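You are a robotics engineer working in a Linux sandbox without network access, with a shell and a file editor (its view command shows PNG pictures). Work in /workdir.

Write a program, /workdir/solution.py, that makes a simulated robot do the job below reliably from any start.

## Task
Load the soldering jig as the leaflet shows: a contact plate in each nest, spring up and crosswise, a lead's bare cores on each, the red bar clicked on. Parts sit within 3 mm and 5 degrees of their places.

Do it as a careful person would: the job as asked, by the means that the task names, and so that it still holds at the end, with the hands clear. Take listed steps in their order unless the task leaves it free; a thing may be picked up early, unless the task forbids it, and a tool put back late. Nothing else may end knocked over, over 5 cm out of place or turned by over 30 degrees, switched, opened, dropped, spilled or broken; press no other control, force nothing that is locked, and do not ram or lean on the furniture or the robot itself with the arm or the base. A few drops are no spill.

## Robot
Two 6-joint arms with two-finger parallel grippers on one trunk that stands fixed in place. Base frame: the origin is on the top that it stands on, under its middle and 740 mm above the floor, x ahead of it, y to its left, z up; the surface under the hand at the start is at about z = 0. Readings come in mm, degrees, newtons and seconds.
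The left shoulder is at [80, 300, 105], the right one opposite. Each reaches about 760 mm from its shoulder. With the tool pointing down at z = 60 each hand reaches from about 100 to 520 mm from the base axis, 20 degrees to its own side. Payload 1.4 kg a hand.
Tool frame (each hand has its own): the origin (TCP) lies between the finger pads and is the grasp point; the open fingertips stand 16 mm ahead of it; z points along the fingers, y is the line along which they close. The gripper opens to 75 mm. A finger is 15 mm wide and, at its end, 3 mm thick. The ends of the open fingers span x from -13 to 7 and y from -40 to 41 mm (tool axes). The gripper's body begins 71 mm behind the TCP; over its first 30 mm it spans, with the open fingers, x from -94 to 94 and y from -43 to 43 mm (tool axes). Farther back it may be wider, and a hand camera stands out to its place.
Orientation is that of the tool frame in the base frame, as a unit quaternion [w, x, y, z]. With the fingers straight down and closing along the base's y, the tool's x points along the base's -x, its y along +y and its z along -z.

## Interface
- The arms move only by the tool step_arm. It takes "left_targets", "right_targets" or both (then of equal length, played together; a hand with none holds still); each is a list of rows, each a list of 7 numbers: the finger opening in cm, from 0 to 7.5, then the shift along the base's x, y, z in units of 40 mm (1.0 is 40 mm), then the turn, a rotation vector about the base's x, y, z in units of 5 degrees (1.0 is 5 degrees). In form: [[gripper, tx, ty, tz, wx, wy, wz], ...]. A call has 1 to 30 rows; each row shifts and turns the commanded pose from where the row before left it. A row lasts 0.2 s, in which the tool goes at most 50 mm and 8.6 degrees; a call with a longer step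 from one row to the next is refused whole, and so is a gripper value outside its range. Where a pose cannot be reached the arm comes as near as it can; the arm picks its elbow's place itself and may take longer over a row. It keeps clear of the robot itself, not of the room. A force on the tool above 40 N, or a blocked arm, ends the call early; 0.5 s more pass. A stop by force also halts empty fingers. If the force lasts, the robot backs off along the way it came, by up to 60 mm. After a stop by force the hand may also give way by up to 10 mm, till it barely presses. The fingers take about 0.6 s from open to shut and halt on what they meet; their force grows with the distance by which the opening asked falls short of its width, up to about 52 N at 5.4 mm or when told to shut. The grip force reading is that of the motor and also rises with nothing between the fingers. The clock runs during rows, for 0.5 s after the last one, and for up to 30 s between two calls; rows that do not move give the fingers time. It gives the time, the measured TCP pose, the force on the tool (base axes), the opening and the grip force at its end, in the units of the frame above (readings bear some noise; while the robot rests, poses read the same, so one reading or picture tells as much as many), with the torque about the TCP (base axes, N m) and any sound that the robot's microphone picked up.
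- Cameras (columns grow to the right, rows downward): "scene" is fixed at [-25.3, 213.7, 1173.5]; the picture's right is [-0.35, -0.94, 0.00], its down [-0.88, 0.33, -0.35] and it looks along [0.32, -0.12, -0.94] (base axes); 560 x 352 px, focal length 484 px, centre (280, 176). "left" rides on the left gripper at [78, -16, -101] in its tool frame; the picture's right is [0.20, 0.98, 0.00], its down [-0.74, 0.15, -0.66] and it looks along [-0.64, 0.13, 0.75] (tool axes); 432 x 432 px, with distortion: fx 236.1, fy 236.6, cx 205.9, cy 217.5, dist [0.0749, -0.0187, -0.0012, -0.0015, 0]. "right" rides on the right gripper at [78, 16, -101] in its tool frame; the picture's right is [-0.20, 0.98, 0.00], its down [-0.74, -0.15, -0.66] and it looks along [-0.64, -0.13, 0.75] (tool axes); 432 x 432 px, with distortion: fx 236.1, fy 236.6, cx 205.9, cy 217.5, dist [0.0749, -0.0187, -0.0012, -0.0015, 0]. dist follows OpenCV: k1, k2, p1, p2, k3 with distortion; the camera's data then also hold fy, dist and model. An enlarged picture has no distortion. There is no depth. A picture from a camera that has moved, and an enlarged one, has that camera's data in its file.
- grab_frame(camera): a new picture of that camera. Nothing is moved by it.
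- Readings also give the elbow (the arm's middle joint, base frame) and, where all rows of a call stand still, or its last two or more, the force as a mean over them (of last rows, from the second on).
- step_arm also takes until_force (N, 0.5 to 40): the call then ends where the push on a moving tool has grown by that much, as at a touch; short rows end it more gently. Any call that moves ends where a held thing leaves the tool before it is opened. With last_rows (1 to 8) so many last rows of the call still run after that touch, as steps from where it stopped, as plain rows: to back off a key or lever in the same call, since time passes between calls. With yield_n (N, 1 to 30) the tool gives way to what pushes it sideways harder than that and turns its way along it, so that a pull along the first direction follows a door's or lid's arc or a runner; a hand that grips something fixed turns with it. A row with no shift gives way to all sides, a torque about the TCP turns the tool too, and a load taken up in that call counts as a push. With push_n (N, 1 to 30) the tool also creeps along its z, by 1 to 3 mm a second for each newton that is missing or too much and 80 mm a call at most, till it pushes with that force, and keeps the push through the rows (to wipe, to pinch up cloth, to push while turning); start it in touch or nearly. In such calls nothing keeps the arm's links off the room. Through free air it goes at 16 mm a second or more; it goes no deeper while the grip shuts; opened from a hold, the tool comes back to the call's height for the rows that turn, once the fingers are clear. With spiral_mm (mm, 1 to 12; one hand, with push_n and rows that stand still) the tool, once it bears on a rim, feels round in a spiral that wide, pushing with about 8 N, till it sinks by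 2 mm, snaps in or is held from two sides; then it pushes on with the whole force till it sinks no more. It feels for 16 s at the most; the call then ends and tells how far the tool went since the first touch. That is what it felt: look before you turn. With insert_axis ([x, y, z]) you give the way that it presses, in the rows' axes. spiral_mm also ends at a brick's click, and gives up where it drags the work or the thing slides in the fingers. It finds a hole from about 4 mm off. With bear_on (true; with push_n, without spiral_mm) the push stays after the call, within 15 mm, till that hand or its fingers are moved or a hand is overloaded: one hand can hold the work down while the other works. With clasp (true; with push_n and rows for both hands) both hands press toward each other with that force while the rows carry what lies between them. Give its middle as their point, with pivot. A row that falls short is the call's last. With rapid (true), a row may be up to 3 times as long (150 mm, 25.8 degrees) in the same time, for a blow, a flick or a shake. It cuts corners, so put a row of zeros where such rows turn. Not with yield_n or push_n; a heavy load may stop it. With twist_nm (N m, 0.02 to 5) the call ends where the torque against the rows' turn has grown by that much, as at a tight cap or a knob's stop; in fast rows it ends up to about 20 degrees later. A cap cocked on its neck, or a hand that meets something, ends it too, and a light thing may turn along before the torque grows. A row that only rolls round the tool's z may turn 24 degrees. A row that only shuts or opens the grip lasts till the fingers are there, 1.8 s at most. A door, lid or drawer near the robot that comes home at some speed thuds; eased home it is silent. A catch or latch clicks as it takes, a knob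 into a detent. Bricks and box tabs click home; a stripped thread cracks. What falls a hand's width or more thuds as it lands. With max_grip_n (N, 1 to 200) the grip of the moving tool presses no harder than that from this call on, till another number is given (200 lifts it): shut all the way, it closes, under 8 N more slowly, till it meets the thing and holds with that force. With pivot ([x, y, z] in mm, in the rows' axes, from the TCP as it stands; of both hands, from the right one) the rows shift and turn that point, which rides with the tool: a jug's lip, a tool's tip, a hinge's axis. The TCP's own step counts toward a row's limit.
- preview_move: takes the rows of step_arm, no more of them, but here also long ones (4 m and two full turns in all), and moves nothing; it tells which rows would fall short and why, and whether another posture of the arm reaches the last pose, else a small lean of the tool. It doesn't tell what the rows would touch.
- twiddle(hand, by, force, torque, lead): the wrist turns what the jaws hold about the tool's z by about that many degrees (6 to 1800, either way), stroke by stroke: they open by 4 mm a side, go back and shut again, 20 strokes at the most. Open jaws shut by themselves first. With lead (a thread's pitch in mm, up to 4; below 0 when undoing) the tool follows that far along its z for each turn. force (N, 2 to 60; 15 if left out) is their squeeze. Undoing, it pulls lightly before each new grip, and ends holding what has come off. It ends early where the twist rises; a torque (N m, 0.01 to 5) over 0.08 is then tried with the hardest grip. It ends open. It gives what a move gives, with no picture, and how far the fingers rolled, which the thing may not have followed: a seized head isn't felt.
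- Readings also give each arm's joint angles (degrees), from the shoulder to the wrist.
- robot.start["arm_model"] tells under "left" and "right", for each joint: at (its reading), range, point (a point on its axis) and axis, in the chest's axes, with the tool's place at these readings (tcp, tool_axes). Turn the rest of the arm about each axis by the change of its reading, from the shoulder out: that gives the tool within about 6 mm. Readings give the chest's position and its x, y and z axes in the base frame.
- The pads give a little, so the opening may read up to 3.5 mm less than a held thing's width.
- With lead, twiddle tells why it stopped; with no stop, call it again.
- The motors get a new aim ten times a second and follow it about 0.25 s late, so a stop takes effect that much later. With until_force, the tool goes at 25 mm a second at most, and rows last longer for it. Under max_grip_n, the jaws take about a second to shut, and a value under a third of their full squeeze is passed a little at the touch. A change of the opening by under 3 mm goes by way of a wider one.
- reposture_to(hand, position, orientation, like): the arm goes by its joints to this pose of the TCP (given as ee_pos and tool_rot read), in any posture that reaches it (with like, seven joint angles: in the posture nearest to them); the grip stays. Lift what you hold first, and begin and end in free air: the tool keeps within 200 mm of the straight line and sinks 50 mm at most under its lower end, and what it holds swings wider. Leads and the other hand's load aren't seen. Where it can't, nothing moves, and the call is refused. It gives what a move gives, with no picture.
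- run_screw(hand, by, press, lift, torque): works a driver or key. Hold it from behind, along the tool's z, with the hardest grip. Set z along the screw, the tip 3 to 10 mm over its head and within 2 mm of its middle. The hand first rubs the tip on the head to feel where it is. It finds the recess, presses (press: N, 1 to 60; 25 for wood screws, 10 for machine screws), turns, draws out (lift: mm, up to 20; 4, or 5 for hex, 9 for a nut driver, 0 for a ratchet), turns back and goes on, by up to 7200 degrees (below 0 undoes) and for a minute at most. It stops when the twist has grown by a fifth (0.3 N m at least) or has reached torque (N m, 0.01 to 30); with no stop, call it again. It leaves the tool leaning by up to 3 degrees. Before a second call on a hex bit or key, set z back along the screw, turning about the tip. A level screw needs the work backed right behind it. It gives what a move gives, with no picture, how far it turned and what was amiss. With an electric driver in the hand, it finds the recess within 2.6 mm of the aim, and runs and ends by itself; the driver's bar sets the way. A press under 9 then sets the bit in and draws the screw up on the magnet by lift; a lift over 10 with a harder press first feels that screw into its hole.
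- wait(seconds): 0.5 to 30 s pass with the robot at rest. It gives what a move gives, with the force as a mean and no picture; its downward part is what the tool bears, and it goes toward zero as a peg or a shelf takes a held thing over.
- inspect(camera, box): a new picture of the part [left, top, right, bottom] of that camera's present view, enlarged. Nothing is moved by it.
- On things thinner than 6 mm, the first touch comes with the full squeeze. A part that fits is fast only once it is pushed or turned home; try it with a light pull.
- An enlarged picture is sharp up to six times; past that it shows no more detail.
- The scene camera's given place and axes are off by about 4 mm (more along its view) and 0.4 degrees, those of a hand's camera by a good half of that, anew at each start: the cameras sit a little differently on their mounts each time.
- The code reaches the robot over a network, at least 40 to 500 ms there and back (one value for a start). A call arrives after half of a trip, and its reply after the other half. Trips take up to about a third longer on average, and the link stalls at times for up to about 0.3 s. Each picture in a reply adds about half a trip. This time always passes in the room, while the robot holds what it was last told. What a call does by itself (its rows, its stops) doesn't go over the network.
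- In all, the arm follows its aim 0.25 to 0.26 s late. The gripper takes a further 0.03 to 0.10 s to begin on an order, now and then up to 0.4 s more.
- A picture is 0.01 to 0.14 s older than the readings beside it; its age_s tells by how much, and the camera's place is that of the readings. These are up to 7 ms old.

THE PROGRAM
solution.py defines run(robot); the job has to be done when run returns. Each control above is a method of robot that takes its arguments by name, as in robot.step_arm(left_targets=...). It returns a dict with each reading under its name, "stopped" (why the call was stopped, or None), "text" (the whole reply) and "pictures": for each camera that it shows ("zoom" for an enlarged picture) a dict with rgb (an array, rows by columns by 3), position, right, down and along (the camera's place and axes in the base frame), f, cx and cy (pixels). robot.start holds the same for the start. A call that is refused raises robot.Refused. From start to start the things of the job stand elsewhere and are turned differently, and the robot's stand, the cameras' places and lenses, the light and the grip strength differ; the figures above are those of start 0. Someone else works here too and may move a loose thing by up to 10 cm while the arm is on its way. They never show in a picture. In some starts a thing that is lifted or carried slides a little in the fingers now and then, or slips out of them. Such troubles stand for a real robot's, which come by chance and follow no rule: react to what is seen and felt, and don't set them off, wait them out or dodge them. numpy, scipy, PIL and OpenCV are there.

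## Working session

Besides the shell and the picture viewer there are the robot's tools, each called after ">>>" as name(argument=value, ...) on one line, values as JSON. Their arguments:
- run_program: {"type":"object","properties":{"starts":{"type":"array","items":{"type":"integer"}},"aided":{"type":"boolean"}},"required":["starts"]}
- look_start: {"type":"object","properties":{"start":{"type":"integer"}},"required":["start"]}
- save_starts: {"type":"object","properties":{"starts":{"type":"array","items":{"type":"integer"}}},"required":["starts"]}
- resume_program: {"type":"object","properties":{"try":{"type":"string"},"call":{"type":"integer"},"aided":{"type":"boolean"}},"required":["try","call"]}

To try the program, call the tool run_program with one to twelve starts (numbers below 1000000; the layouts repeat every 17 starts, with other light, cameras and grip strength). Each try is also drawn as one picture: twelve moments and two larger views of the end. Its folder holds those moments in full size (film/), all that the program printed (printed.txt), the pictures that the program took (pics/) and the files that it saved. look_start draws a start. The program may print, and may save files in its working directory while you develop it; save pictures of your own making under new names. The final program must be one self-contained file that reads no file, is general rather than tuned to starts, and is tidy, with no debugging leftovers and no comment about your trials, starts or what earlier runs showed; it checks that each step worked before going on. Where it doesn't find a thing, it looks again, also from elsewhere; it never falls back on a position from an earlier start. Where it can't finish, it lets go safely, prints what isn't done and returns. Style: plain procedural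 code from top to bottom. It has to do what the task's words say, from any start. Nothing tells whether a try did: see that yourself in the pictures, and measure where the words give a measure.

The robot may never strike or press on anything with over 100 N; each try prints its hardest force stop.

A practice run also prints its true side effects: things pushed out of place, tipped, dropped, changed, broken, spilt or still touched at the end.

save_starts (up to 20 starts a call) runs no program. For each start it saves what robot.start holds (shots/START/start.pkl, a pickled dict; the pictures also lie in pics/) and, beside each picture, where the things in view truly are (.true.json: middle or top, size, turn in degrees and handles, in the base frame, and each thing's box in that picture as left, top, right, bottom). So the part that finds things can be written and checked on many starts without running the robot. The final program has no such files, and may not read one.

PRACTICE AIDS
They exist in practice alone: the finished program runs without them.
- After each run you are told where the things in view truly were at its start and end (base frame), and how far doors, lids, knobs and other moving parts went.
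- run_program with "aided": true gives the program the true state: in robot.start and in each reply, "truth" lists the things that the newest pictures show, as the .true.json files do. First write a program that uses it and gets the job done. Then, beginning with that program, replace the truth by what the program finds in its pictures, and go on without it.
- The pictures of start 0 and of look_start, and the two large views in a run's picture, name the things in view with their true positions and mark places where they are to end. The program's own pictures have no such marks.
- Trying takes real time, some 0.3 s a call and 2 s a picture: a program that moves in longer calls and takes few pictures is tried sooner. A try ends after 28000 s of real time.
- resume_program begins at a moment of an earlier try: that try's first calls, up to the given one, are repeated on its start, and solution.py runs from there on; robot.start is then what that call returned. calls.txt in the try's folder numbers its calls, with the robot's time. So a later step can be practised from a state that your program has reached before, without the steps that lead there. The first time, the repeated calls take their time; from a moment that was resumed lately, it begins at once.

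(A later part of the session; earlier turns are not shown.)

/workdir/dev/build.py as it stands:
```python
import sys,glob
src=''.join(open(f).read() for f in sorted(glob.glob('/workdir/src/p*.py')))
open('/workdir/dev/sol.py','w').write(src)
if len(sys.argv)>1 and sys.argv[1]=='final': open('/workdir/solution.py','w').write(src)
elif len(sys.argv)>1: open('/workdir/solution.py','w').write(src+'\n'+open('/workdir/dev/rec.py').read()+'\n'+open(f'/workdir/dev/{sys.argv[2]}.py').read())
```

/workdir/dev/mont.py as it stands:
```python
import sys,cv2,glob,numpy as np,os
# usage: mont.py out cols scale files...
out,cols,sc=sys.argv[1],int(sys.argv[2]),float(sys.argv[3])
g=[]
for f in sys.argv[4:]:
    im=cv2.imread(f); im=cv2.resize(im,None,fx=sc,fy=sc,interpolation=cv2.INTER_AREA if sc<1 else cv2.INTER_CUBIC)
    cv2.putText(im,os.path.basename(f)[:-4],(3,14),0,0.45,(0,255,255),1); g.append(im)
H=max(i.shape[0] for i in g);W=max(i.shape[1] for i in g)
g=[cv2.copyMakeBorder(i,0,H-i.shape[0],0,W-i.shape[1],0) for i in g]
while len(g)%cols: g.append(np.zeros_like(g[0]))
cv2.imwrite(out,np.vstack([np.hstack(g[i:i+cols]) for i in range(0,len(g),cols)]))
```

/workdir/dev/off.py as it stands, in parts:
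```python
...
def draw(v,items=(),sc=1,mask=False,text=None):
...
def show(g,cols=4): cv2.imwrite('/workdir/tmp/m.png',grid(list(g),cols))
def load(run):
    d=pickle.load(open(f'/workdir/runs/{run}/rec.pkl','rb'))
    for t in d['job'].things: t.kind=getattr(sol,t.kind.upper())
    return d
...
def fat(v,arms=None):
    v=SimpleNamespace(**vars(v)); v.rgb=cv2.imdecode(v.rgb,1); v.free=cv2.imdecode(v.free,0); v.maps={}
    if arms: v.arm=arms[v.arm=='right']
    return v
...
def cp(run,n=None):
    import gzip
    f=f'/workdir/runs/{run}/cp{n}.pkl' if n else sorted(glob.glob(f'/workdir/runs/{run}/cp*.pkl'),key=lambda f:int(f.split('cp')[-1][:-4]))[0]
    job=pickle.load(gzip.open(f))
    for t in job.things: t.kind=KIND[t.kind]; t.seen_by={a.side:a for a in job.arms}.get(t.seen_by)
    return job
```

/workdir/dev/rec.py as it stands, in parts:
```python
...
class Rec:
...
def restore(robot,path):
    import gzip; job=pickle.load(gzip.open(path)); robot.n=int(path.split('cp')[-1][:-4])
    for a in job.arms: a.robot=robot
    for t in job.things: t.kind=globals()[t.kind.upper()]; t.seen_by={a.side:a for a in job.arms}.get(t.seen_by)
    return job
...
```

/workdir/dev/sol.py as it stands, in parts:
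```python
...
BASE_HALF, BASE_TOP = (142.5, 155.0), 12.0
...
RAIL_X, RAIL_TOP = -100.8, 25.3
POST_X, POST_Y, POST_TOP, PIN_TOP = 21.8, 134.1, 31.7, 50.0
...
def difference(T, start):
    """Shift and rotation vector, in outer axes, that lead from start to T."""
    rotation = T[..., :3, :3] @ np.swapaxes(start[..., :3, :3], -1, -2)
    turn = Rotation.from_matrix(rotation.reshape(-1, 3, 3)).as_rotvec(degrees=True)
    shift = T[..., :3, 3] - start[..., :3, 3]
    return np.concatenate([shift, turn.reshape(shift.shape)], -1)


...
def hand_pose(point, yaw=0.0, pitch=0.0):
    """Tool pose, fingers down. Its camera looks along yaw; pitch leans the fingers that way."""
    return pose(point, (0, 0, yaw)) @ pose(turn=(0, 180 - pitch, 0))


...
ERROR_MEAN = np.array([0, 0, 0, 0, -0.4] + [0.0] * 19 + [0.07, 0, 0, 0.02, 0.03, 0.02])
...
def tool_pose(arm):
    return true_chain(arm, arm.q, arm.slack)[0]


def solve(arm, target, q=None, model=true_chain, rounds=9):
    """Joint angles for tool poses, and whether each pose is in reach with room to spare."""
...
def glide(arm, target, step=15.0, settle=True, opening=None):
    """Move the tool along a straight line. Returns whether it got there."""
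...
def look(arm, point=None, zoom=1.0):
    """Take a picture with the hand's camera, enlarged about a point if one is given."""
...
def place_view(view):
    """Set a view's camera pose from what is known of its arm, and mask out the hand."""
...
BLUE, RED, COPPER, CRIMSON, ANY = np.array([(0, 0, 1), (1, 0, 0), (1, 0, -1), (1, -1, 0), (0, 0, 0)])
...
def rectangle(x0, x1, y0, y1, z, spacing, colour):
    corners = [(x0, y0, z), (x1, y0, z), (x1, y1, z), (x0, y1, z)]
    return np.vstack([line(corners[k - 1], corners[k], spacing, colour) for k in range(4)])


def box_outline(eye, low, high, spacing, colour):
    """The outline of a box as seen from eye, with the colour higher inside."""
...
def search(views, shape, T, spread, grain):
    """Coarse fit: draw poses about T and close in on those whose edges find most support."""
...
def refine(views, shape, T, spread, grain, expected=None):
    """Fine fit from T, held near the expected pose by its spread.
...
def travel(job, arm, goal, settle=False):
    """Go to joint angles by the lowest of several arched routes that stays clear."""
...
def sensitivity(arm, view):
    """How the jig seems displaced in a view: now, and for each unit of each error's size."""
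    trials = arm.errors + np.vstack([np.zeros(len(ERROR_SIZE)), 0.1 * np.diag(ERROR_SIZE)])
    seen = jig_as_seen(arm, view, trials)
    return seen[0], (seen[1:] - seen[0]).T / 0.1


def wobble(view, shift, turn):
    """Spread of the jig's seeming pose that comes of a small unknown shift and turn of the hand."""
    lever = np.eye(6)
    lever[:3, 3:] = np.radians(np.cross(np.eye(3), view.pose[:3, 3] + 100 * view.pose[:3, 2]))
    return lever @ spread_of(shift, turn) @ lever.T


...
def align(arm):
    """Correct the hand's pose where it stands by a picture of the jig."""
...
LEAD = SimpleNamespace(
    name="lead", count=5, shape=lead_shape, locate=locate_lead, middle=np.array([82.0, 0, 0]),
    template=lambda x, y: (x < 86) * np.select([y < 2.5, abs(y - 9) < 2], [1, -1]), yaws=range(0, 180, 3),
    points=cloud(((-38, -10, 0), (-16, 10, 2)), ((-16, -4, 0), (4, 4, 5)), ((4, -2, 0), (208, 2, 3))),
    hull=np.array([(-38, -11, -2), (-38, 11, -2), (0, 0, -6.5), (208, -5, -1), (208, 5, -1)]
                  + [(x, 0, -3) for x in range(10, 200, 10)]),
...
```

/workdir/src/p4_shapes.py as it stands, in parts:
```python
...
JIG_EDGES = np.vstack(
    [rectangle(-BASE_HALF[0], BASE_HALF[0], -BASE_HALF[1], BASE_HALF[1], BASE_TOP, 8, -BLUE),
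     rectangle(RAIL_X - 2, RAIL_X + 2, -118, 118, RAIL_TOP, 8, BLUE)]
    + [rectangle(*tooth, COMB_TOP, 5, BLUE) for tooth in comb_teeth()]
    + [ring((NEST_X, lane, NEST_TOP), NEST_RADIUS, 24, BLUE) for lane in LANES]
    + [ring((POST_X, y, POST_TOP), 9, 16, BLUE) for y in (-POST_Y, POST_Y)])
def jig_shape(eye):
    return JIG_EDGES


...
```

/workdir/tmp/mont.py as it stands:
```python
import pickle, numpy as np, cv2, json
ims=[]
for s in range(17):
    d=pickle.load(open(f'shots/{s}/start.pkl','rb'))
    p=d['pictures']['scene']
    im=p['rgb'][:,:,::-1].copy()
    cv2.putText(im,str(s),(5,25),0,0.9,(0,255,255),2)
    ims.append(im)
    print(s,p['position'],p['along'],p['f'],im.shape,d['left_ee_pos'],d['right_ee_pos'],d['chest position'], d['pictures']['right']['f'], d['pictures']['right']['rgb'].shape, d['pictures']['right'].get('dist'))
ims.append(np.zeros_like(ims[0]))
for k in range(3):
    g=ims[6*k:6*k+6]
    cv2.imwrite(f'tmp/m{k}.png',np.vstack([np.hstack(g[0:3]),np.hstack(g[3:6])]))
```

>>> resume_program(try="018_start12", call=590)

```text
start 12: the program ran to its end; ended at 1059 s after 22 calls; force stops 0; side effects: none; picture: runs/019_start12/film.png
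truly, at the start (base frame, mm): riveted contact plate middle [446.0, 155.0, 19.0], turned 104.0 degrees; stripped lead middle [288.0, 727.0, 5.0], turned -47.0 degrees; riveted contact plate middle [258.0, -61.0, 7.0], turned -5.0 degrees; riveted contact plate middle [344.0, -219.0, 7.0], turned -168.0 degrees; stripped lead middle [364.0, 557.0, 21.0], turned -82.0 degrees; riveted contact plate middle [324.0, 257.0, 19.0], turned -145.0 degrees; stripped lead middle [370.0, 510.0, 21.0], turned -82.0 degrees; riveted contact plate middle [385.0, 265.0, 19.0], turned 176.0 degrees; stripped lead middle [292.0, 426.0, 5.0], turned 87.0 degrees; clamp bar middle [204.0, -156.0, 14.0], turned -3.0 degrees; leaflet middle [641.0, 237.0, 133.0], turned -92.0 degrees; shut rosin tin middle [630.0, -260.0, 11.0], turned -65.0 degrees; lead rack middle [363.0, 557.0, 11.0], turned -82.0 degrees; plate board middle [420.0, -15.0, 9.0], turned -90.0 degrees; plate board middle [320.0, -15.0, 9.0], turned -90.0 degrees; half-used wire spool middle [660.0, -150.0, 14.0], turned 110.0 degrees
truly, at the end (base frame, mm): riveted contact plate middle [496.0, 199.0, 29.0], turned 179.0 degrees; stripped lead middle [364.0, 300.0, 29.0], turned -90.0 degrees; riveted contact plate middle [496.0, 299.0, 29.0], turned 180.0 degrees; stripped lead middle [363.0, 200.0, 29.0], turned -90.0 degrees; riveted contact plate middle [495.0, 150.0, 29.0], turned 180.0 degrees; stripped lead middle [366.0, 250.0, 27.0], turned -90.0 degrees; riveted contact plate middle [496.0, 350.0, 29.0], turned -180.0 degrees; stripped lead middle [364.0, 350.0, 29.0], turned -90.0 degrees; riveted contact plate middle [495.0, 249.0, 29.0], turned 180.0 degrees; stripped lead middle [365.0, 150.0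, 27.0], turned -90.0 degrees; clamp bar middle [399.0, 250.0, 45.0], turned -90.0 degrees; lead rack middle [363.0, 557.0, 11.0], turned -82.0 degrees; leaflet middle [641.0, 237.0, 133.0], turned -92.0 degrees; plate board middle [320.0, -15.0, 9.0], turned -90.0 degrees; plate board middle [420.0, -15.0, 9.0], turned -90.0 degrees
77 [22.2  0.5 79.4] [1.1 0.3 1. ] ['stopped', 'text', 't', "left joints allow a turn about the tool's z of", 'chest position', 'chest axes', 'pictures']
75 [22.4  0.8 80.1] [ 0.3 -0.6  0.1] ['stopped', 'text', 't', "left joints allow a turn about the tool's z of", 'chest position', 'chest axes', 'pictures']
73 [22.8  0.3 78.7] [0.3 0.  0.3] ['stopped', 'text', 't', "left joints allow a turn about the tool's z of", 'chest position', 'chest axes', 'pictures']
71 [22.7  0.5 77.3] [ 0.7 -0.1 -0.1] ['stopped', 'text', 't', "left joints allow a turn about the tool's z of", 'chest position', 'chest axes', 'pictures']
69 [23.   0.6 75.7] [ 0.7 -0.9  2.5] ['stopped', 'text', 't', "left joints allow a turn about the tool's z of", 'chest position', 'chest axes', 'pictures']
67 [22.9  0.6 75.2] [ 0.3 -0.7  3.7] ['stopped', 'text', 't', "left joints allow a turn about the tool's z of", 'chest position', 'chest axes', 'heard', 'pictures']
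64 [22.6  0.  74.5] [-0.4  0.   6.2] ['stopped', 'text', 't', "left joints allow a turn about the tool's z of", 'chest position', 'chest axes', 'pictures']
61 [22.9  1.  74.7] [ 0.3 -1.5  8.3] ['stopped', 'text', 't', "left joints allow a turn about the tool's z of", 'chest position', 'chest axes', 'pictures']
58 [22.7  0.8 74.2] [ 0.  -2.3 10.6] ['stopped', 'text', 't', "left joints allow a turn about the tool's z of", 'chest position', 'chest axes', 'pictures']
t: 1051.7
left_ee_pos: [401.7, 249.0, 76.7]
left_tool_rot: [0.026, 0.7, 0.713, 0.021]
left_force: [0.0, -2.3, 10.6]
left_wrist_torque: [-0.02, 0.08, 0.0]
left_width: 0.0
left_gripper_force: 41.4
left_joint angles: [15.8, 15.7, 0.0, 97.8, 62.8, 90.7, -73.1]
left_elbow: [150.8, 274.2, 361.0]
right_ee_pos: [217.7, -489.0, 133.8]
right_tool_rot: [0.065, 0.421, 0.904, -0.031]
right_force: [-0.1, 0.5, -0.4]
right_wrist_torque: [0.04, -0.02, 0.03]
right_width: 12.0
right_gripper_force: 0.1
right_joint angles: [-50.1, -3.6, 0.0, 105.2, 70.2, 90.1, -0.1]
right_elbow: [64.7, -301.2, 369.0]
left joints allow a turn about the tool's z of: [40.0, -200.0]
chest position: [-0.3, 0.0, 105.0]
chest axes: [[1.0, 0.0, 0.0001], [0.0, 1.0, 0.0001], [-0.0001, -0.0001, 1.0]]
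```

```bash
cd /workdir; cat runs/019_start12/log.txt | cut -c1-200; python3 dev/mont.py tmp/m.png 3 1.1 runs/019_start12/a?.png runs/019_start12/b?.png; ls runs/019_start12/film; grep -c . runs/019_start12/printed.txt
```

```text
592 1034     align [-2.4 -0.4  0.6] [-0.24, -0.58, -0.02] 0.33/242
597 1042     align [0.1 1.  0.1] [-0.04, -0.11, 0.26] 0.68/348
603 1048    ! None ['heard: snap']
607 1053    ! None ['heard: pop']
609 1058     align [-1.4 -0.3 -0. ] [0.04, 0.02, 0.1] 0.29/268
00_0s.png
01_44s.png
02_83s.png
03_118s.png
04_167s.png
05_244s.png
06_346s.png
07_477s.png
08_674s.png
09_794s.png
10_933s.png
11_1059s.png
29
```

View /workdir/tmp/m.png

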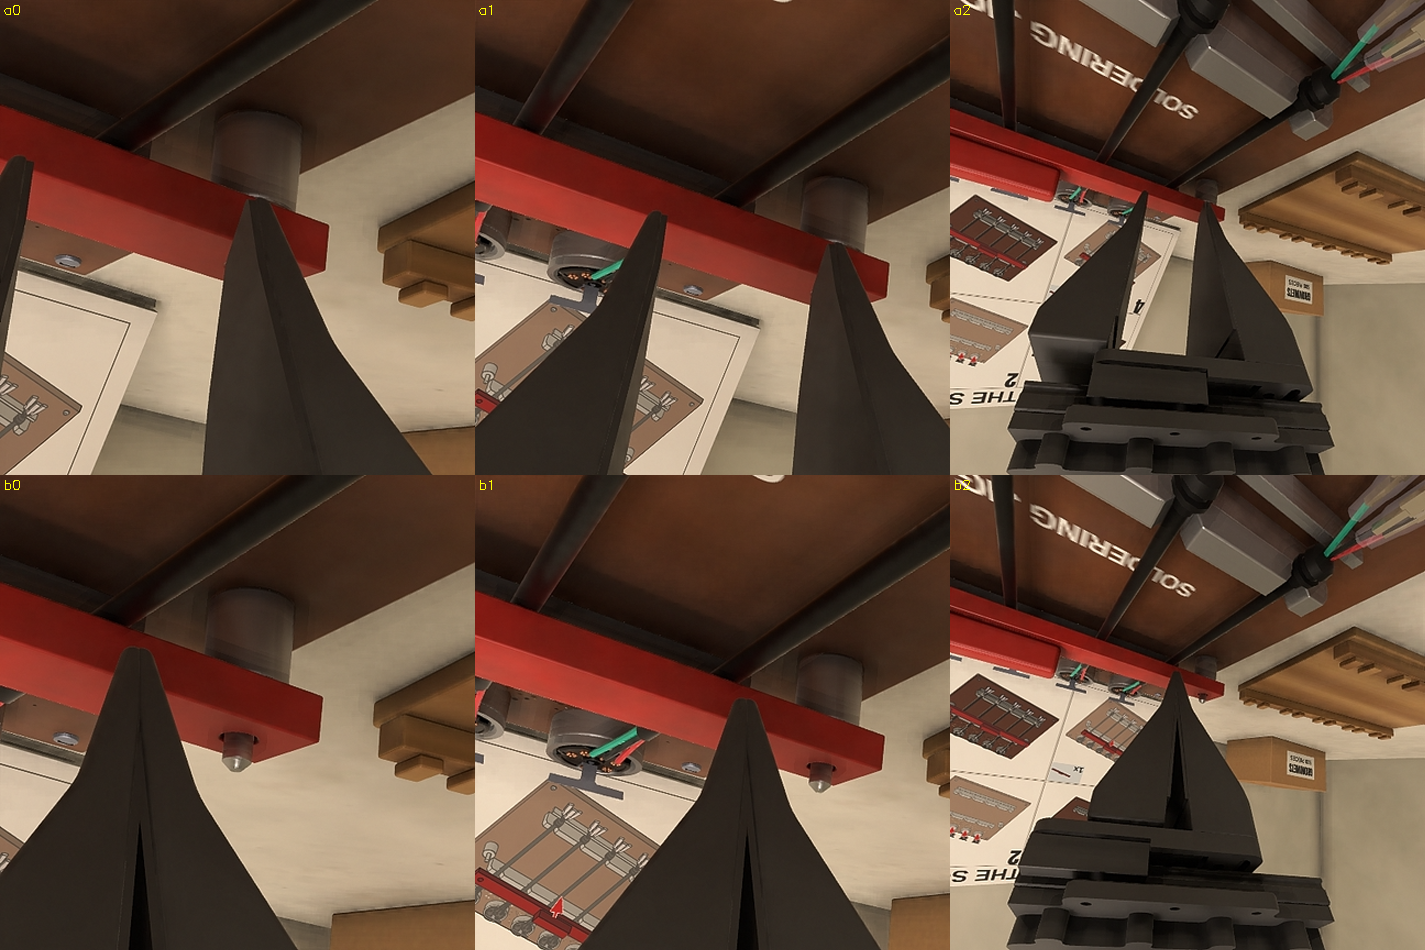

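```bash
cd /workdir; cat > dev/t_bar.py <<'E'
def run(robot):
    robot=Rec(robot); job=restore(robot,open('/workdir/tmp/resume.txt').read().strip()); arm=job.arms[0]
    def tr(tag):
        r=robot.grab_frame(camera='scene'); T=sorted([t for t in r['truth'] if t['name'] in('stripped lead','clamp bar')],key=lambda t:t['centre'][1])
        print(tag,*[(t['centre'],t['tilt'],t.get('foot_top_z')) for t in T],sep=' ')
        if tag=='start': print(T[0],T[2],T[3])
    def side(tag):
        travel(job,arm,solve(arm,hand_pose((-25,0,90),-90,10))[0]); align(arm)
        for i,(p,z) in enumerate((((-90,-50,30),2.5),((0,-50,30),1.6),((100,-50,30),2.5))): cv2.imwrite(f'{tag}{i}.png',look(arm,p,z).rgb[:,:,::-1])
    tr('start'); side('a'); arm.opening=0
    travel(job,arm,solve(arm,hand_pose((POST_X,0,100),-90,0))[0],True); align(arm)
    for z in (75,71,69,67,64,60,54,48,54,60,66,70,74,78,85):
        glide(arm,hand_pose((POST_X,0,z),-90,0),settle=False)
        print(z,tool_pose(arm)[:3,3],arm.force,robot.reply.get('heard'))
        if z in(67,48,85): tr('  ')
    glide(arm,hand_pose((POST_X,0,110),-90,0),settle=False); side('b'); tr('end')
E
python3 dev/build.py dev t_bar
```

```text
(no output)
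```

>>> resume_program(try="018_start12", call=590, aided=true)

```text
start 12: the program ran to its end; ended at 1065 s after 33 calls; force stops 0; side effects: none; picture: runs/020_start12/film.png
truly, at the start (base frame, mm): riveted contact plate middle [446.0, 155.0, 19.0], turned 104.0 degrees; stripped lead middle [288.0, 727.0, 5.0], turned -47.0 degrees; riveted contact plate middle [258.0, -61.0, 7.0], turned -5.0 degrees; riveted contact plate middle [344.0, -219.0, 7.0], turned -168.0 degrees; stripped lead middle [364.0, 557.0, 21.0], turned -82.0 degrees; riveted contact plate middle [324.0, 257.0, 19.0], turned -145.0 degrees; stripped lead middle [370.0, 510.0, 21.0], turned -82.0 degrees; riveted contact plate middle [385.0, 265.0, 19.0], turned 176.0 degrees; stripped lead middle [292.0, 426.0, 5.0], turned 87.0 degrees; clamp bar middle [204.0, -156.0, 14.0], turned -3.0 degrees; leaflet middle [641.0, 237.0, 133.0], turned -92.0 degrees; shut rosin tin middle [630.0, -260.0, 11.0], turned -65.0 degrees; lead rack middle [363.0, 557.0, 11.0], turned -82.0 degrees; plate board middle [420.0, -15.0, 9.0], turned -90.0 degrees; plate board middle [320.0, -15.0, 9.0], turned -90.0 degrees; half-used wire spool middle [660.0, -150.0, 14.0], turned 110.0 degrees
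truly, at the end (base frame, mm): riveted contact plate middle [496.0, 199.0, 29.0], turned 179.0 degrees; stripped lead middle [364.0, 300.0, 29.0], turned -90.0 degrees; riveted contact plate middle [496.0, 299.0, 29.0], turned 180.0 degrees; stripped lead middle [364.0, 200.0, 29.0], turned -90.0 degrees; riveted contact plate middle [495.0, 150.0, 29.0], turned 180.0 degrees; stripped lead middle [366.0, 250.0, 27.0], turned -90.0 degrees; riveted contact plate middle [496.0, 350.0, 29.0], turned -180.0 degrees; stripped lead middle [364.0, 350.0, 29.0], turned -90.0 degrees; riveted contact plate middle [495.0, 249.0, 29.0], turned 180.0 degrees; stripped lead middle [365.0, 150.0, 27.0], turned -90.0 degrees; clamp bar middle [399.0, 250.0, 45.0], turned -90.0 degrees; leaflet middle [641.0, 237.0, 133.0], turned -92.0 degrees; plate board middle [320.0, -15.0, 9.0], turned -90.0 degrees; plate board middle [420.0, -15.0, 9.0], turned -90.0 degrees; lead rack middle [363.0, 557.0, 11.0], turned -82.0 degrees
start ([365.0, 150.0, 27.0], 0, [21.0, 34.0]) ([364.0, 200.0, 29.0], 1, [21.0, 37.0]) ([366.0, 250.0, 27.0], 0, [21.0, 34.0]) ([399.0, 250.0, 46.0], 0, [32.0, 60.0]) ([364.0, 300.0, 29.0], 1, [21.0, 37.0]) ([364.0, 350.0, 29.0], 1, [21.0, 37.0])
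{'name': 'stripped lead', 'centre': [365.0, 150.0, 27.0], 'size': [24.0, 249.0, 13.0], 'yaw': -90.0, 'tilt': 0, 'foot_top_z': [21.0, 34.0]} {'name': 'stripped lead', 'centre': [366.0, 250.0, 27.0], 'size': [24.0, 249.0, 13.0], 'yaw': -90.0, 'tilt': 0, 'foot_top_z': [21.0, 34.0]} {'name': 'clamp bar', 'centre': [399.0, 250.0, 46.0], 'size': [292.0, 22.0, 28.0], 'yaw': -90.0, 'tilt': 0, 'foot_top_z': [32.0, 60.0]}
75 [22.9  0.8 77.9] [-0.2 -0.7  0.2] None
71 [23.1  0.7 76.7] [-0.8 -0.1  1.9] None
69 [23.4  1.  76.8] [ 3.1 -2.   1.9] None
67 [23.3  0.2 75. ] [-1.1  0.2  3.3] None
   ([365.0, 150.0, 27.0], 0, [21.0, 34.0]) ([364.0, 200.0, 29.0], 1, [20.0, 37.0]) ([366.0, 250.0, 27.0], 0, [21.0, 34.0]) ([399.0, 250.0, 45.0], 1, [31.0, 60.0]) ([364.0, 300.0, 29.0], 1, [20.0, 37.0]) ([364.0, 350.0, 29.0], 1, [21.0, 37.0])
64 [23.3  0.6 74.5] [ 1.  -1.7  6.9] snap
60 [23.2  0.5 73.9] [ 0.2 -1.2 10.6] None
54 [23.6  1.2 73.6] [ 0.  -2.2 13.6] None
48 [23.5  1.  73.1] [ 0.  -1.5 15.6] None
   ([365.0, 150.0, 27.0], 0, [21.0, 34.0]) ([364.0, 200.0, 29.0], 1, [20.0, 37.0]) ([366.0, 250.0, 27.0], 0, [21.0, 34.0]) ([399.0, 250.0, 45.0], 1, [31.0, 59.0]) ([364.0, 300.0, 29.0], 1, [20.0, 37.0]) ([364.0, 350.0, 29.0], 1, [20.0, 37.0])
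54 [23.6  1.2 73.5] [-1.6 -1.5 10.4] None
60 [23.5  1.3 73.8] [-3.  -1.4  8.2] None
66 [23.4  1.2 74.3] [-1.7 -1.2  3.4] None
70 [24.   1.1 75.2] [-1.8 -1.1  1.4] pop
74 [23.   1.  77.1] [-1.9  0.  -0.4] None
78 [23.2 -0.6 78.8] [ 2.3 -0.9 -0.8] None
85 [25.1 -1.4 89.6] [-1.3  1.4 -1.4] None
   ([365.0, 150.0, 27.0], 0, [21.0, 34.0]) ([364.0, 200.0, 29.0], 1, [21.0, 37.0]) ([366.0, 250.0, 27.0], 0, [21.0, 34.0]) ([399.0, 250.0, 45.0], 1, [31.0, 60.0]) ([364.0, 300.0, 29.0], 1, [21.0, 37.0]) ([364.0, 350.0, 29.0], 1, [21.0, 37.0])
end ([365.0, 150.0, 27.0], 0, [21.0, 34.0]) ([364.0, 200.0, 29.0], 1, [21.0, 37.0]) ([366.0, 250.0, 27.0], 0, [21.0, 34.0]) ([399.0, 250.0, 45.0], 1, [31.0, 60.0]) ([364.0, 300.0, 29.0], 1, [21.0, 37.0]) ([364.0, 350.0, 29.0], 1, [21.0, 37.0])
```

```bash
cd /workdir; python3 dev/mont.py tmp/m.png 3 1.15 runs/020_start12/a?.png runs/020_start12/b?.png
```

```text
(no output)
```

View /workdir/tmp/m.png

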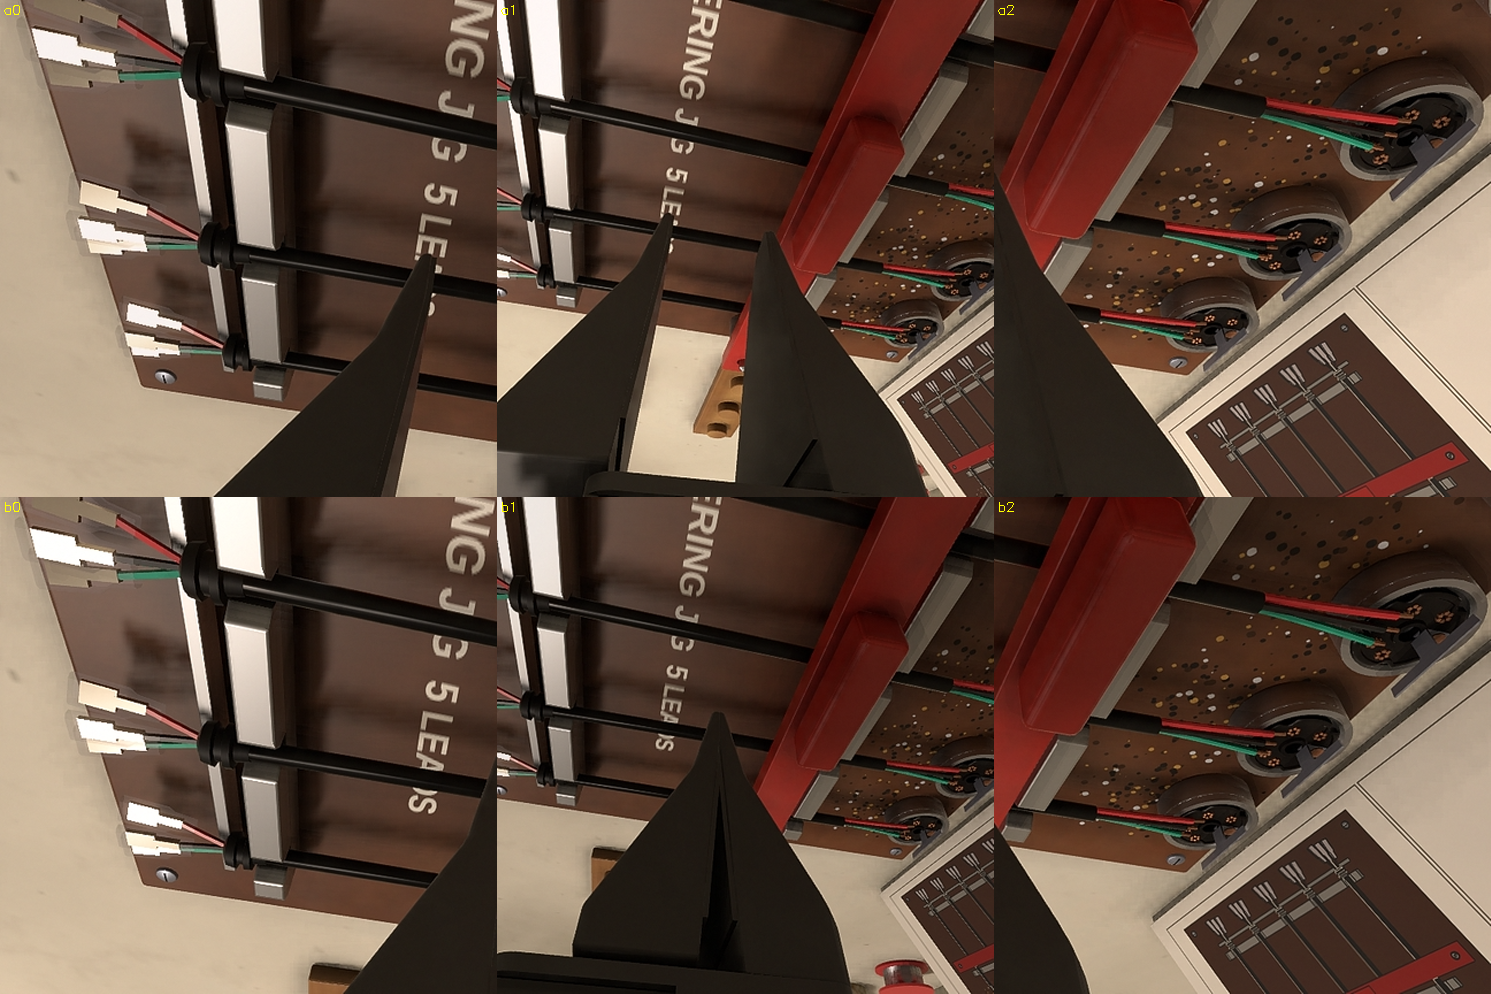

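```bash
cd /workdir
cat > tmp/b.py <<'E'
import sys; sys.path.insert(0,'/workdir/dev')
from off import *
job=cp('018_start12'); V=[fat(v,job.arms) for v in pickle.load(open('runs/018_start12/views.pkl','rb'))[0]]
print(len(V),''.join(v.arm.side[0] for v in V))
R=[v for v in V[-14:] if v.arm.side=='right']
show([draw(v,[(jig_shape,np.eye(4))],.85) for v in R[:12]],4)
print(job.arms[1].errors-ERROR_MEAN, job.arms[0].errors-ERROR_MEAN)
E
python3 tmp/b.py
```

```text
59 lllllllllllllllrrrrrrrrrrrrrrrllllrrrrlllllllrrrrrrrrrrrrrr
[-5.21  3.77 -0.01 -0.06 -0.23 -0.34  0.    0.1   0.14  0.67  1.65 -0.03 -0.05  0.08  0.04  0.05  0.02 -0.01  0.    0.07  0.04  0.01  0.01  0.   -0.   -0.    0.   -0.
  0.    0.  ] [-2.67 22.3  -0.46 -0.07 -0.19 -4.04  0.   -0.17  0.15  2.79 -0.84 -0.33 -0.86 -0.37 -0.12 -0.2   0.12  0.04  0.    0.18  0.44  0.6   0.33  0.    0.04  0.02 -0.05  0.03
 -0.    0.02]
```

View /workdir/tmp/m.png

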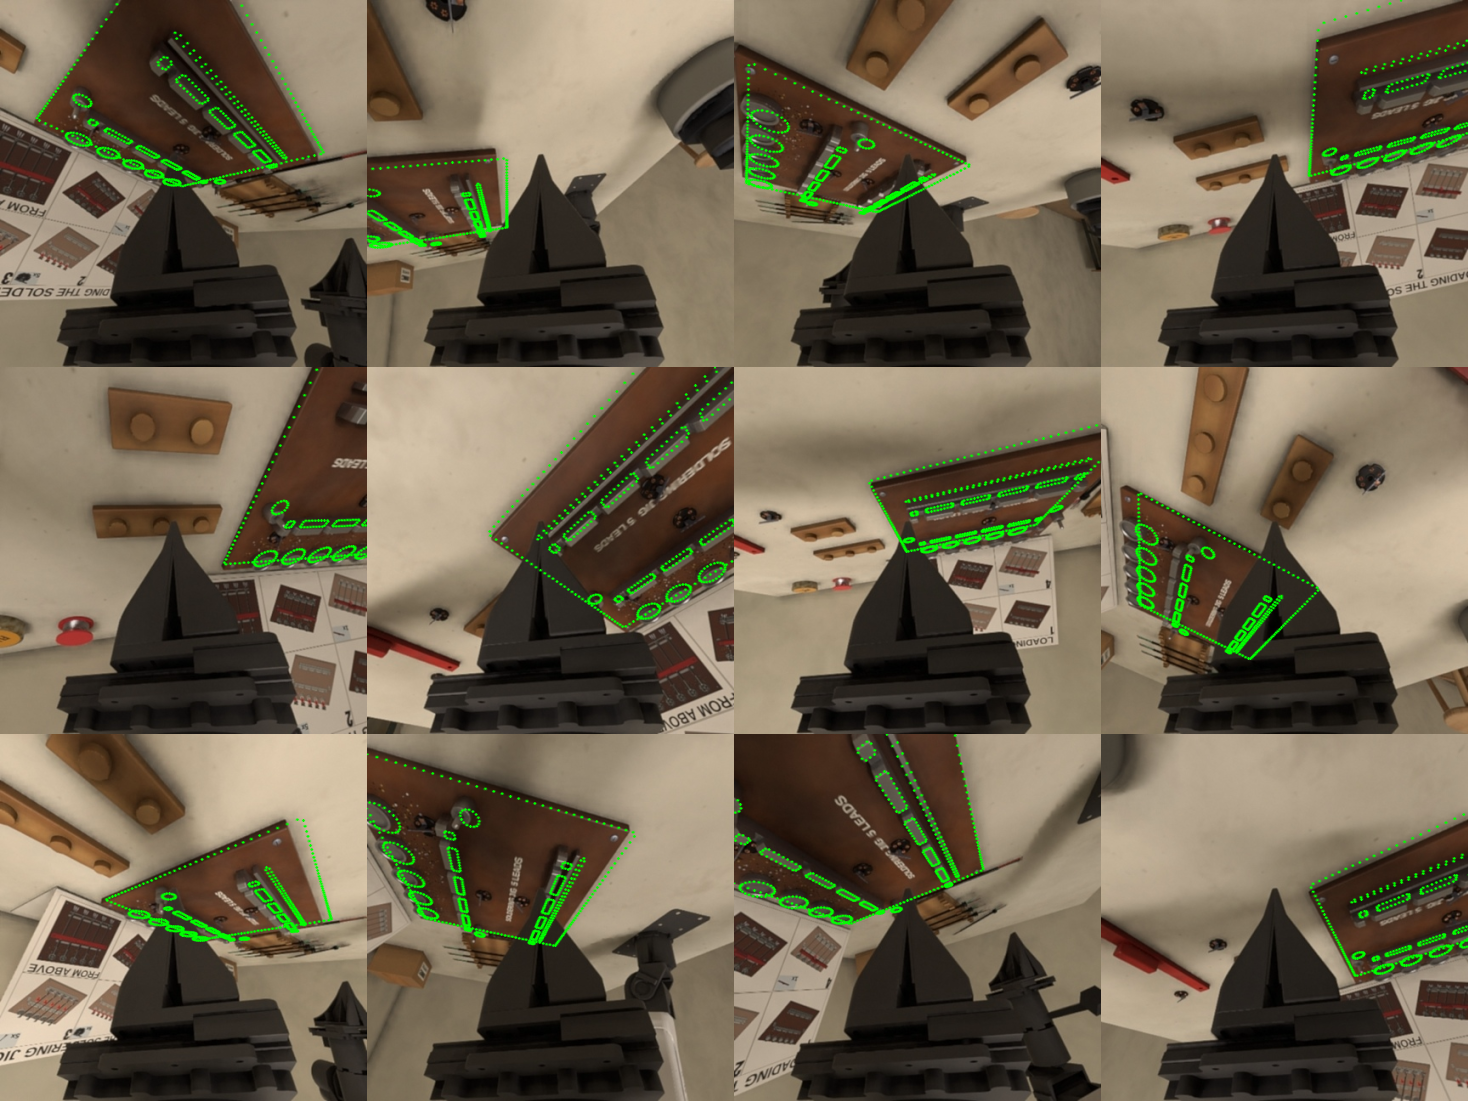

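```bash
cd /workdir; cat > tmp/b.py <<'E'
import sys; sys.path.insert(0,'/workdir/dev')
from off import *
job=cp('018_start12'); V=[fat(v,job.arms) for v in pickle.load(open('runs/018_start12/views.pkl','rb'))[0]][30:]
d=load('017_start4'); 
for arm,R in ((job.arms[1],[v for v in V if v.arm.side=='right']),(d['job'].arms[1],[v for v in d['job'].views if v.arm.side=='right'])):
  arm.errors=ERROR_MEAN.copy(); arm.doubt=np.eye(30); arm.sightings=[]; arm.fix=np.eye(4)
  for v in R:
    place_view(v); slope=sensitivity(arm,v)[1]; spread=slope@arm.doubt@slope.T+wobble(v,1,.2); t=time.time()
    rs=[refine([v],jig_shape,search([v],jig_shape,np.eye(4),spread,.4),spread,.4,np.eye(4)) for _ in range(8)]
    b=max(rs,key=merit); print(b.edges,np.round(sorted([r.share for r in rs])[::-1],2),difference(b.pose,np.eye(4)).round(1),round(time.time()-t,1))
E
python3 tmp/b.py
```

```text
26 [0.87 0.79 0.77 0.74 0.74 0.72 0.72 0.72] [14.7 12.3 21.5  1.9 -1.8  0.7] 0.3
20 [0.69 0.61 0.58 0.58 0.57 0.54 0.54 0.53] [-59.1   5.4  -8.6  -0.6   2.1   5.1] 0.3
0 [0. 0. 0. 0. 0. 0. 0. 0.] [0. 0. 0. 0. 0. 0.] 0.0
0 [0. 0. 0. 0. 0. 0. 0. 0.] [0. 0. 0. 0. 0. 0.] 0.0
496 [0.4  0.4  0.39 0.39 0.39 0.39 0.39 0.39] [ 1.8  7.6 10.8  2.9  1.   0.9] 1.2
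370 [0.39 0.38 0.38 0.38 0.38 0.38 0.38 0.38] [11.4 -7.8  2.8  1.1  0.2  0.9] 0.9
475 [0.38 0.38 0.38 0.38 0.38 0.38 0.38 0.38] [12.2 -2.   5.   0.7  0.8  0.7] 0.9
385 [0.39 0.34 0.34 0.34 0.34 0.34 0.34 0.34] [ 6.4  4.9 18.6  3.   0.5  1. ] 0.8
269 [0.34 0.32 0.29 0.29 0.29 0.29 0.28 0.28] [10.2  0.7 16.   1.8  0.3  1.1] 0.7
343 [0.43 0.43 0.43 0.43 0.43 0.43 0.42 0.42] [4.  4.3 8.  1.7 0.3 0.5] 0.8
497 [0.21 0.2  0.2  0.2  0.2  0.2  0.19 0.18] [-20.2   8.4  21.5   2.8   1.7  -1.1] 1.1
349 [0.36 0.36 0.34 0.34 0.34 0.33 0.33 0.32] [14.1 -8.9 20.2  1.8 -0.8  0.2] 0.8
422 [0.42 0.42 0.42 0.41 0.41 0.41 0.41 0.41] [10.2  3.2 11.7  3.3  0.8  1. ] 1.1
423 [0.37 0.37 0.37 0.37 0.37 0.37 0.37 0.37] [ 5.4  1.   9.   1.7 -0.3  0.7] 1.0
465 [0.48 0.48 0.48 0.48 0.48 0.48 0.48 0.48] [-2.3  8.3  6.   1.8  1.1  1.1] 1.1
342 [0.41 0.41 0.41 0.41 0.41 0.41 0.41 0.41] [10.   1.2  8.6  1.8  0.   0.6] 0.8
453 [0.38 0.38 0.38 0.38 0.37 0.37 0.37 0.37] [-3.9  2.7 15.3  2.9  2.1  1.2] 0.9
374 [0.37 0.37 0.37 0.37 0.37 0.36 0.36 0.36] [10.2  0.3 18.6  2.3  1.1  1.2] 0.9
44 [0.81 0.81 0.81 0.81 0.81 0.81 0.8  0.8 ] [ 1.1 -4.7 20.6  1.5 -1.3 -0.1] 0.3
40 [0.65 0.64 0.63 0.62 0.61 0.6  0.6  0.6 ] [ 8.   6.4 -4.4 -0.6 -0.6  0.7] 0.3
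0 [0. 0. 0. 0. 0. 0. 0. 0.] [0. 0. 0. 0. 0. 0.] 0.1
0 [0. 0. 0. 0. 0. 0. 0. 0.] [0. 0. 0. 0. 0. 0.] 0.1
457 [0.44 0.44 0.42 0.4  0.4  0.4  0.4  0.4 ] [ 4.6 14.3 12.5  2.1 -0.6 -0.2] 1.0
424 [0.31 0.31 0.31 0.31 0.31 0.31 0.3  0.3 ] [-4.4 -0.5 23.8  1.9  0.3  0.8] 1.0
236 [0.47 0.47 0.46 0.46 0.46 0.46 0.44 0.43] [ 6.1  0.3 12.6  1.  -1.7  0.2] 0.6
336 [0.37 0.37 0.36 0.36 0.36 0.36 0.36 0.36] [ 4.1 16.5 14.9  2.8 -0.8  0. ] 0.8
319 [0.32 0.32 0.32 0.31 0.31 0.31 0.3  0.27] [ 0.4  0.5 18.1  1.1 -1.2 -0.1] 0.7
226 [0.66 0.66 0.66 0.66 0.66 0.66 0.66 0.66] [ 2.2 12.1 20.4  2.  -2.9 -0.3] 0.6
377 [0.37 0.37 0.37 0.37 0.37 0.37 0.37 0.37] [ 8.6  8.8 11.5  1.8 -1.7 -0.5] 1.0
343 [0.57 0.57 0.57 0.57 0.57 0.57 0.57 0.57] [ 6.5 13.5 11.8  1.8 -1.1 -0.1] 0.9
338 [0.37 0.35 0.34 0.34 0.34 0.34 0.33 0.33] [ 9.1  8.4 13.4  2.2 -1.5 -0.5] 0.8
344 [0.34 0.34 0.34 0.34 0.34 0.34 0.34 0.32] [-12.6  13.8  21.7   3.    1.5   0.3] 1.0
393 [0.34 0.34 0.34 0.34 0.34 0.33 0.33 0.32] [-7.   2.5 20.7  2.1  1.1  0.6] 1.0
446 [0.31 0.26 0.25 0.25 0.24 0.24 0.23 0.22] [-3.4 14.3 14.6  2.4 -0.9 -0.5] 1.0
356 [0.35 0.35 0.35 0.35 0.35 0.35 0.35 0.34] [-1.8  6.1 21.5  2.   0.1  0.5] 0.9
479 [0.39 0.39 0.39 0.39 0.38 0.38 0.38 0.38] [ 9.2  2.8  9.2  1.8 -1.7 -0.6] 1.1
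```

```bash
cd /workdir; python3 - <<'E'
s=open('/workdir/src/p4_shapes.py').read()
s=s.replace('''    [rectangle(-BASE_HALF[0], BASE_HALF[0], -BASE_HALF[1], BASE_HALF[1], BASE_TOP, 8, -BLUE),
     rectangle(RAIL_X - 2, RAIL_X + 2, -118, 118, RAIL_TOP, 8, BLUE)]''','''    [rectangle(RAIL_X - 2, RAIL_X + 2, -118, 118, RAIL_TOP, 8, BLUE)]''')
s=s.replace('''    return JIG_EDGES
''','''    base = box_outline(eye, (-BASE_HALF[0], -BASE_HALF[1], 0.5), (*BASE_HALF, BASE_TOP), 8, -BLUE)
    return np.vstack([base, JIG_EDGES])
''')
open('/workdir/src/p4_shapes.py','w').write(s)
E
cat >> tmp/b.py <<'E'
    if b.edges>200: out.append(draw(v,[(jig_shape,b.pose)],1.7)[:420])
show(out[1:7],2)
E
sed -i 's/^d=load/out=[];d=load/' tmp/b.py; python3 tmp/b.py | awk '$1>100' | cut -c1-90
```

```text
501 [0.43 0.43 0.43 0.43 0.43 0.43 0.43 0.43] [5.1 9.9 7.8 2.9 0.2 0.6] 1.0
385 [0.45 0.45 0.45 0.44 0.44 0.44 0.43 0.43] [11.2  3.6  2.8  0.4  0.7  0.8] 1.0
485 [0.43 0.43 0.43 0.43 0.43 0.43 0.43 0.43] [12.1  9.4  4.7  0.4  0.9  0.7] 1.2
389 [0.4  0.4  0.4  0.39 0.39 0.38 0.38 0.38] [12.1  9.8 15.7  3.2 -0.1  0.7] 0.9
275 [0.44 0.44 0.43 0.43 0.43 0.43 0.43 0.42] [18.8 16.6  7.8  1.7 -0.5  0.4] 0.7
352 [0.44 0.44 0.43 0.43 0.43 0.43 0.43 0.43] [6.  4.1 6.1 1.2 0.1 0.6] 0.9
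507 [0.36 0.34 0.34 0.34 0.34 0.34 0.34 0.3 ] [ 1.4  6.2 11.7  3.4  0.1  0.7] 1.2
352 [0.43 0.43 0.43 0.43 0.43 0.43 0.43 0.43] [19.  11.1 11.1  2.4 -0.8  0.5] 0.8
413 [0.41 0.41 0.41 0.4  0.4  0.4  0.39 0.39] [11.4 13.9 11.4  2.4  0.4  0.8] 1.0
419 [0.49 0.49 0.49 0.49 0.49 0.48 0.48 0.48] [5.8 8.7 7.7 1.7 0.8 0.7] 1.0
465 [0.48 0.48 0.48 0.48 0.48 0.48 0.48 0.48] [-2.3  8.3  6.   1.8  1.1  1.1] 1.1
345 [0.41 0.4  0.4  0.4  0.4  0.4  0.4  0.4 ] [10.3  1.2  8.5  1.8 -0.   0.6] 0.9
455 [0.46 0.46 0.46 0.45 0.45 0.45 0.45 0.45] [8.1 9.  6.4 2.6 0.1 0.6] 1.1
381 [0.46 0.46 0.46 0.46 0.46 0.46 0.46 0.46] [19.1 12.  10.6  2.  -0.4  0.2] 1.0
458 [0.47 0.47 0.47 0.47 0.47 0.47 0.47 0.46] [ 5.7 15.7 11.5  2.4 -1.  -0.2] 1.2
437 [0.34 0.34 0.34 0.33 0.33 0.33 0.33 0.33] [14.2 19.8 14.   1.7 -1.4 -0.8] 0.9
239 [0.5  0.49 0.49 0.49 0.47 0.47 0.46 0.46] [ 4.7 21.   9.   1.5 -1.1 -0.1] 0.6
337 [0.38 0.38 0.38 0.37 0.35 0.35 0.34 0.34] [ 3.6 16.5 15.3  2.8 -0.8  0. ] 1.0
331 [0.39 0.38 0.38 0.38 0.38 0.38 0.37 0.37] [ 9.5 17.8 10.8  1.7 -1.3 -0. ] 0.9
228 [0.58 0.58 0.58 0.58 0.58 0.58 0.57 0.57] [ 3.1 16.2 16.6  2.3 -2.1 -0.2] 0.7
384 [0.44 0.43 0.43 0.43 0.43 0.43 0.41 0.41] [ 7.9 15.8  9.7  1.3 -1.2 -0.2] 0.9
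346 [0.57 0.57 0.57 0.57 0.57 0.57 0.57 0.57] [ 7.1 14.2 11.1  2.  -1.3 -0.2] 0.8
345 [0.41 0.41 0.4  0.4  0.4  0.4  0.4  0.4 ] [ 8.8 13.6 13.1  1.5 -1.3 -0.3] 1.0
376 [0.38 0.38 0.38 0.38 0.38 0.32 0.31 0.3 ] [ 8.6 15.2  7.7  3.1 -1.5  0.3] 1.0
418 [0.37 0.37 0.37 0.37 0.37 0.37 0.37 0.37] [ 7.9 20.3 11.5  2.  -0.6 -0.3] 0.8
452 [0.41 0.41 0.41 0.38 0.36 0.36 0.36 0.35] [11.7 14.4  9.9  2.7 -1.1 -0.3] 0.9
366 [0.4  0.39 0.39 0.39 0.39 0.39 0.39 0.39] [11.  18.5 12.5  1.9 -1.4 -0.4] 0.9
485 [0.43 0.43 0.43 0.43 0.43 0.43 0.43 0.43] [ 8.7 14.7  7.8  0.8 -1.2 -0. ] 1.2
```

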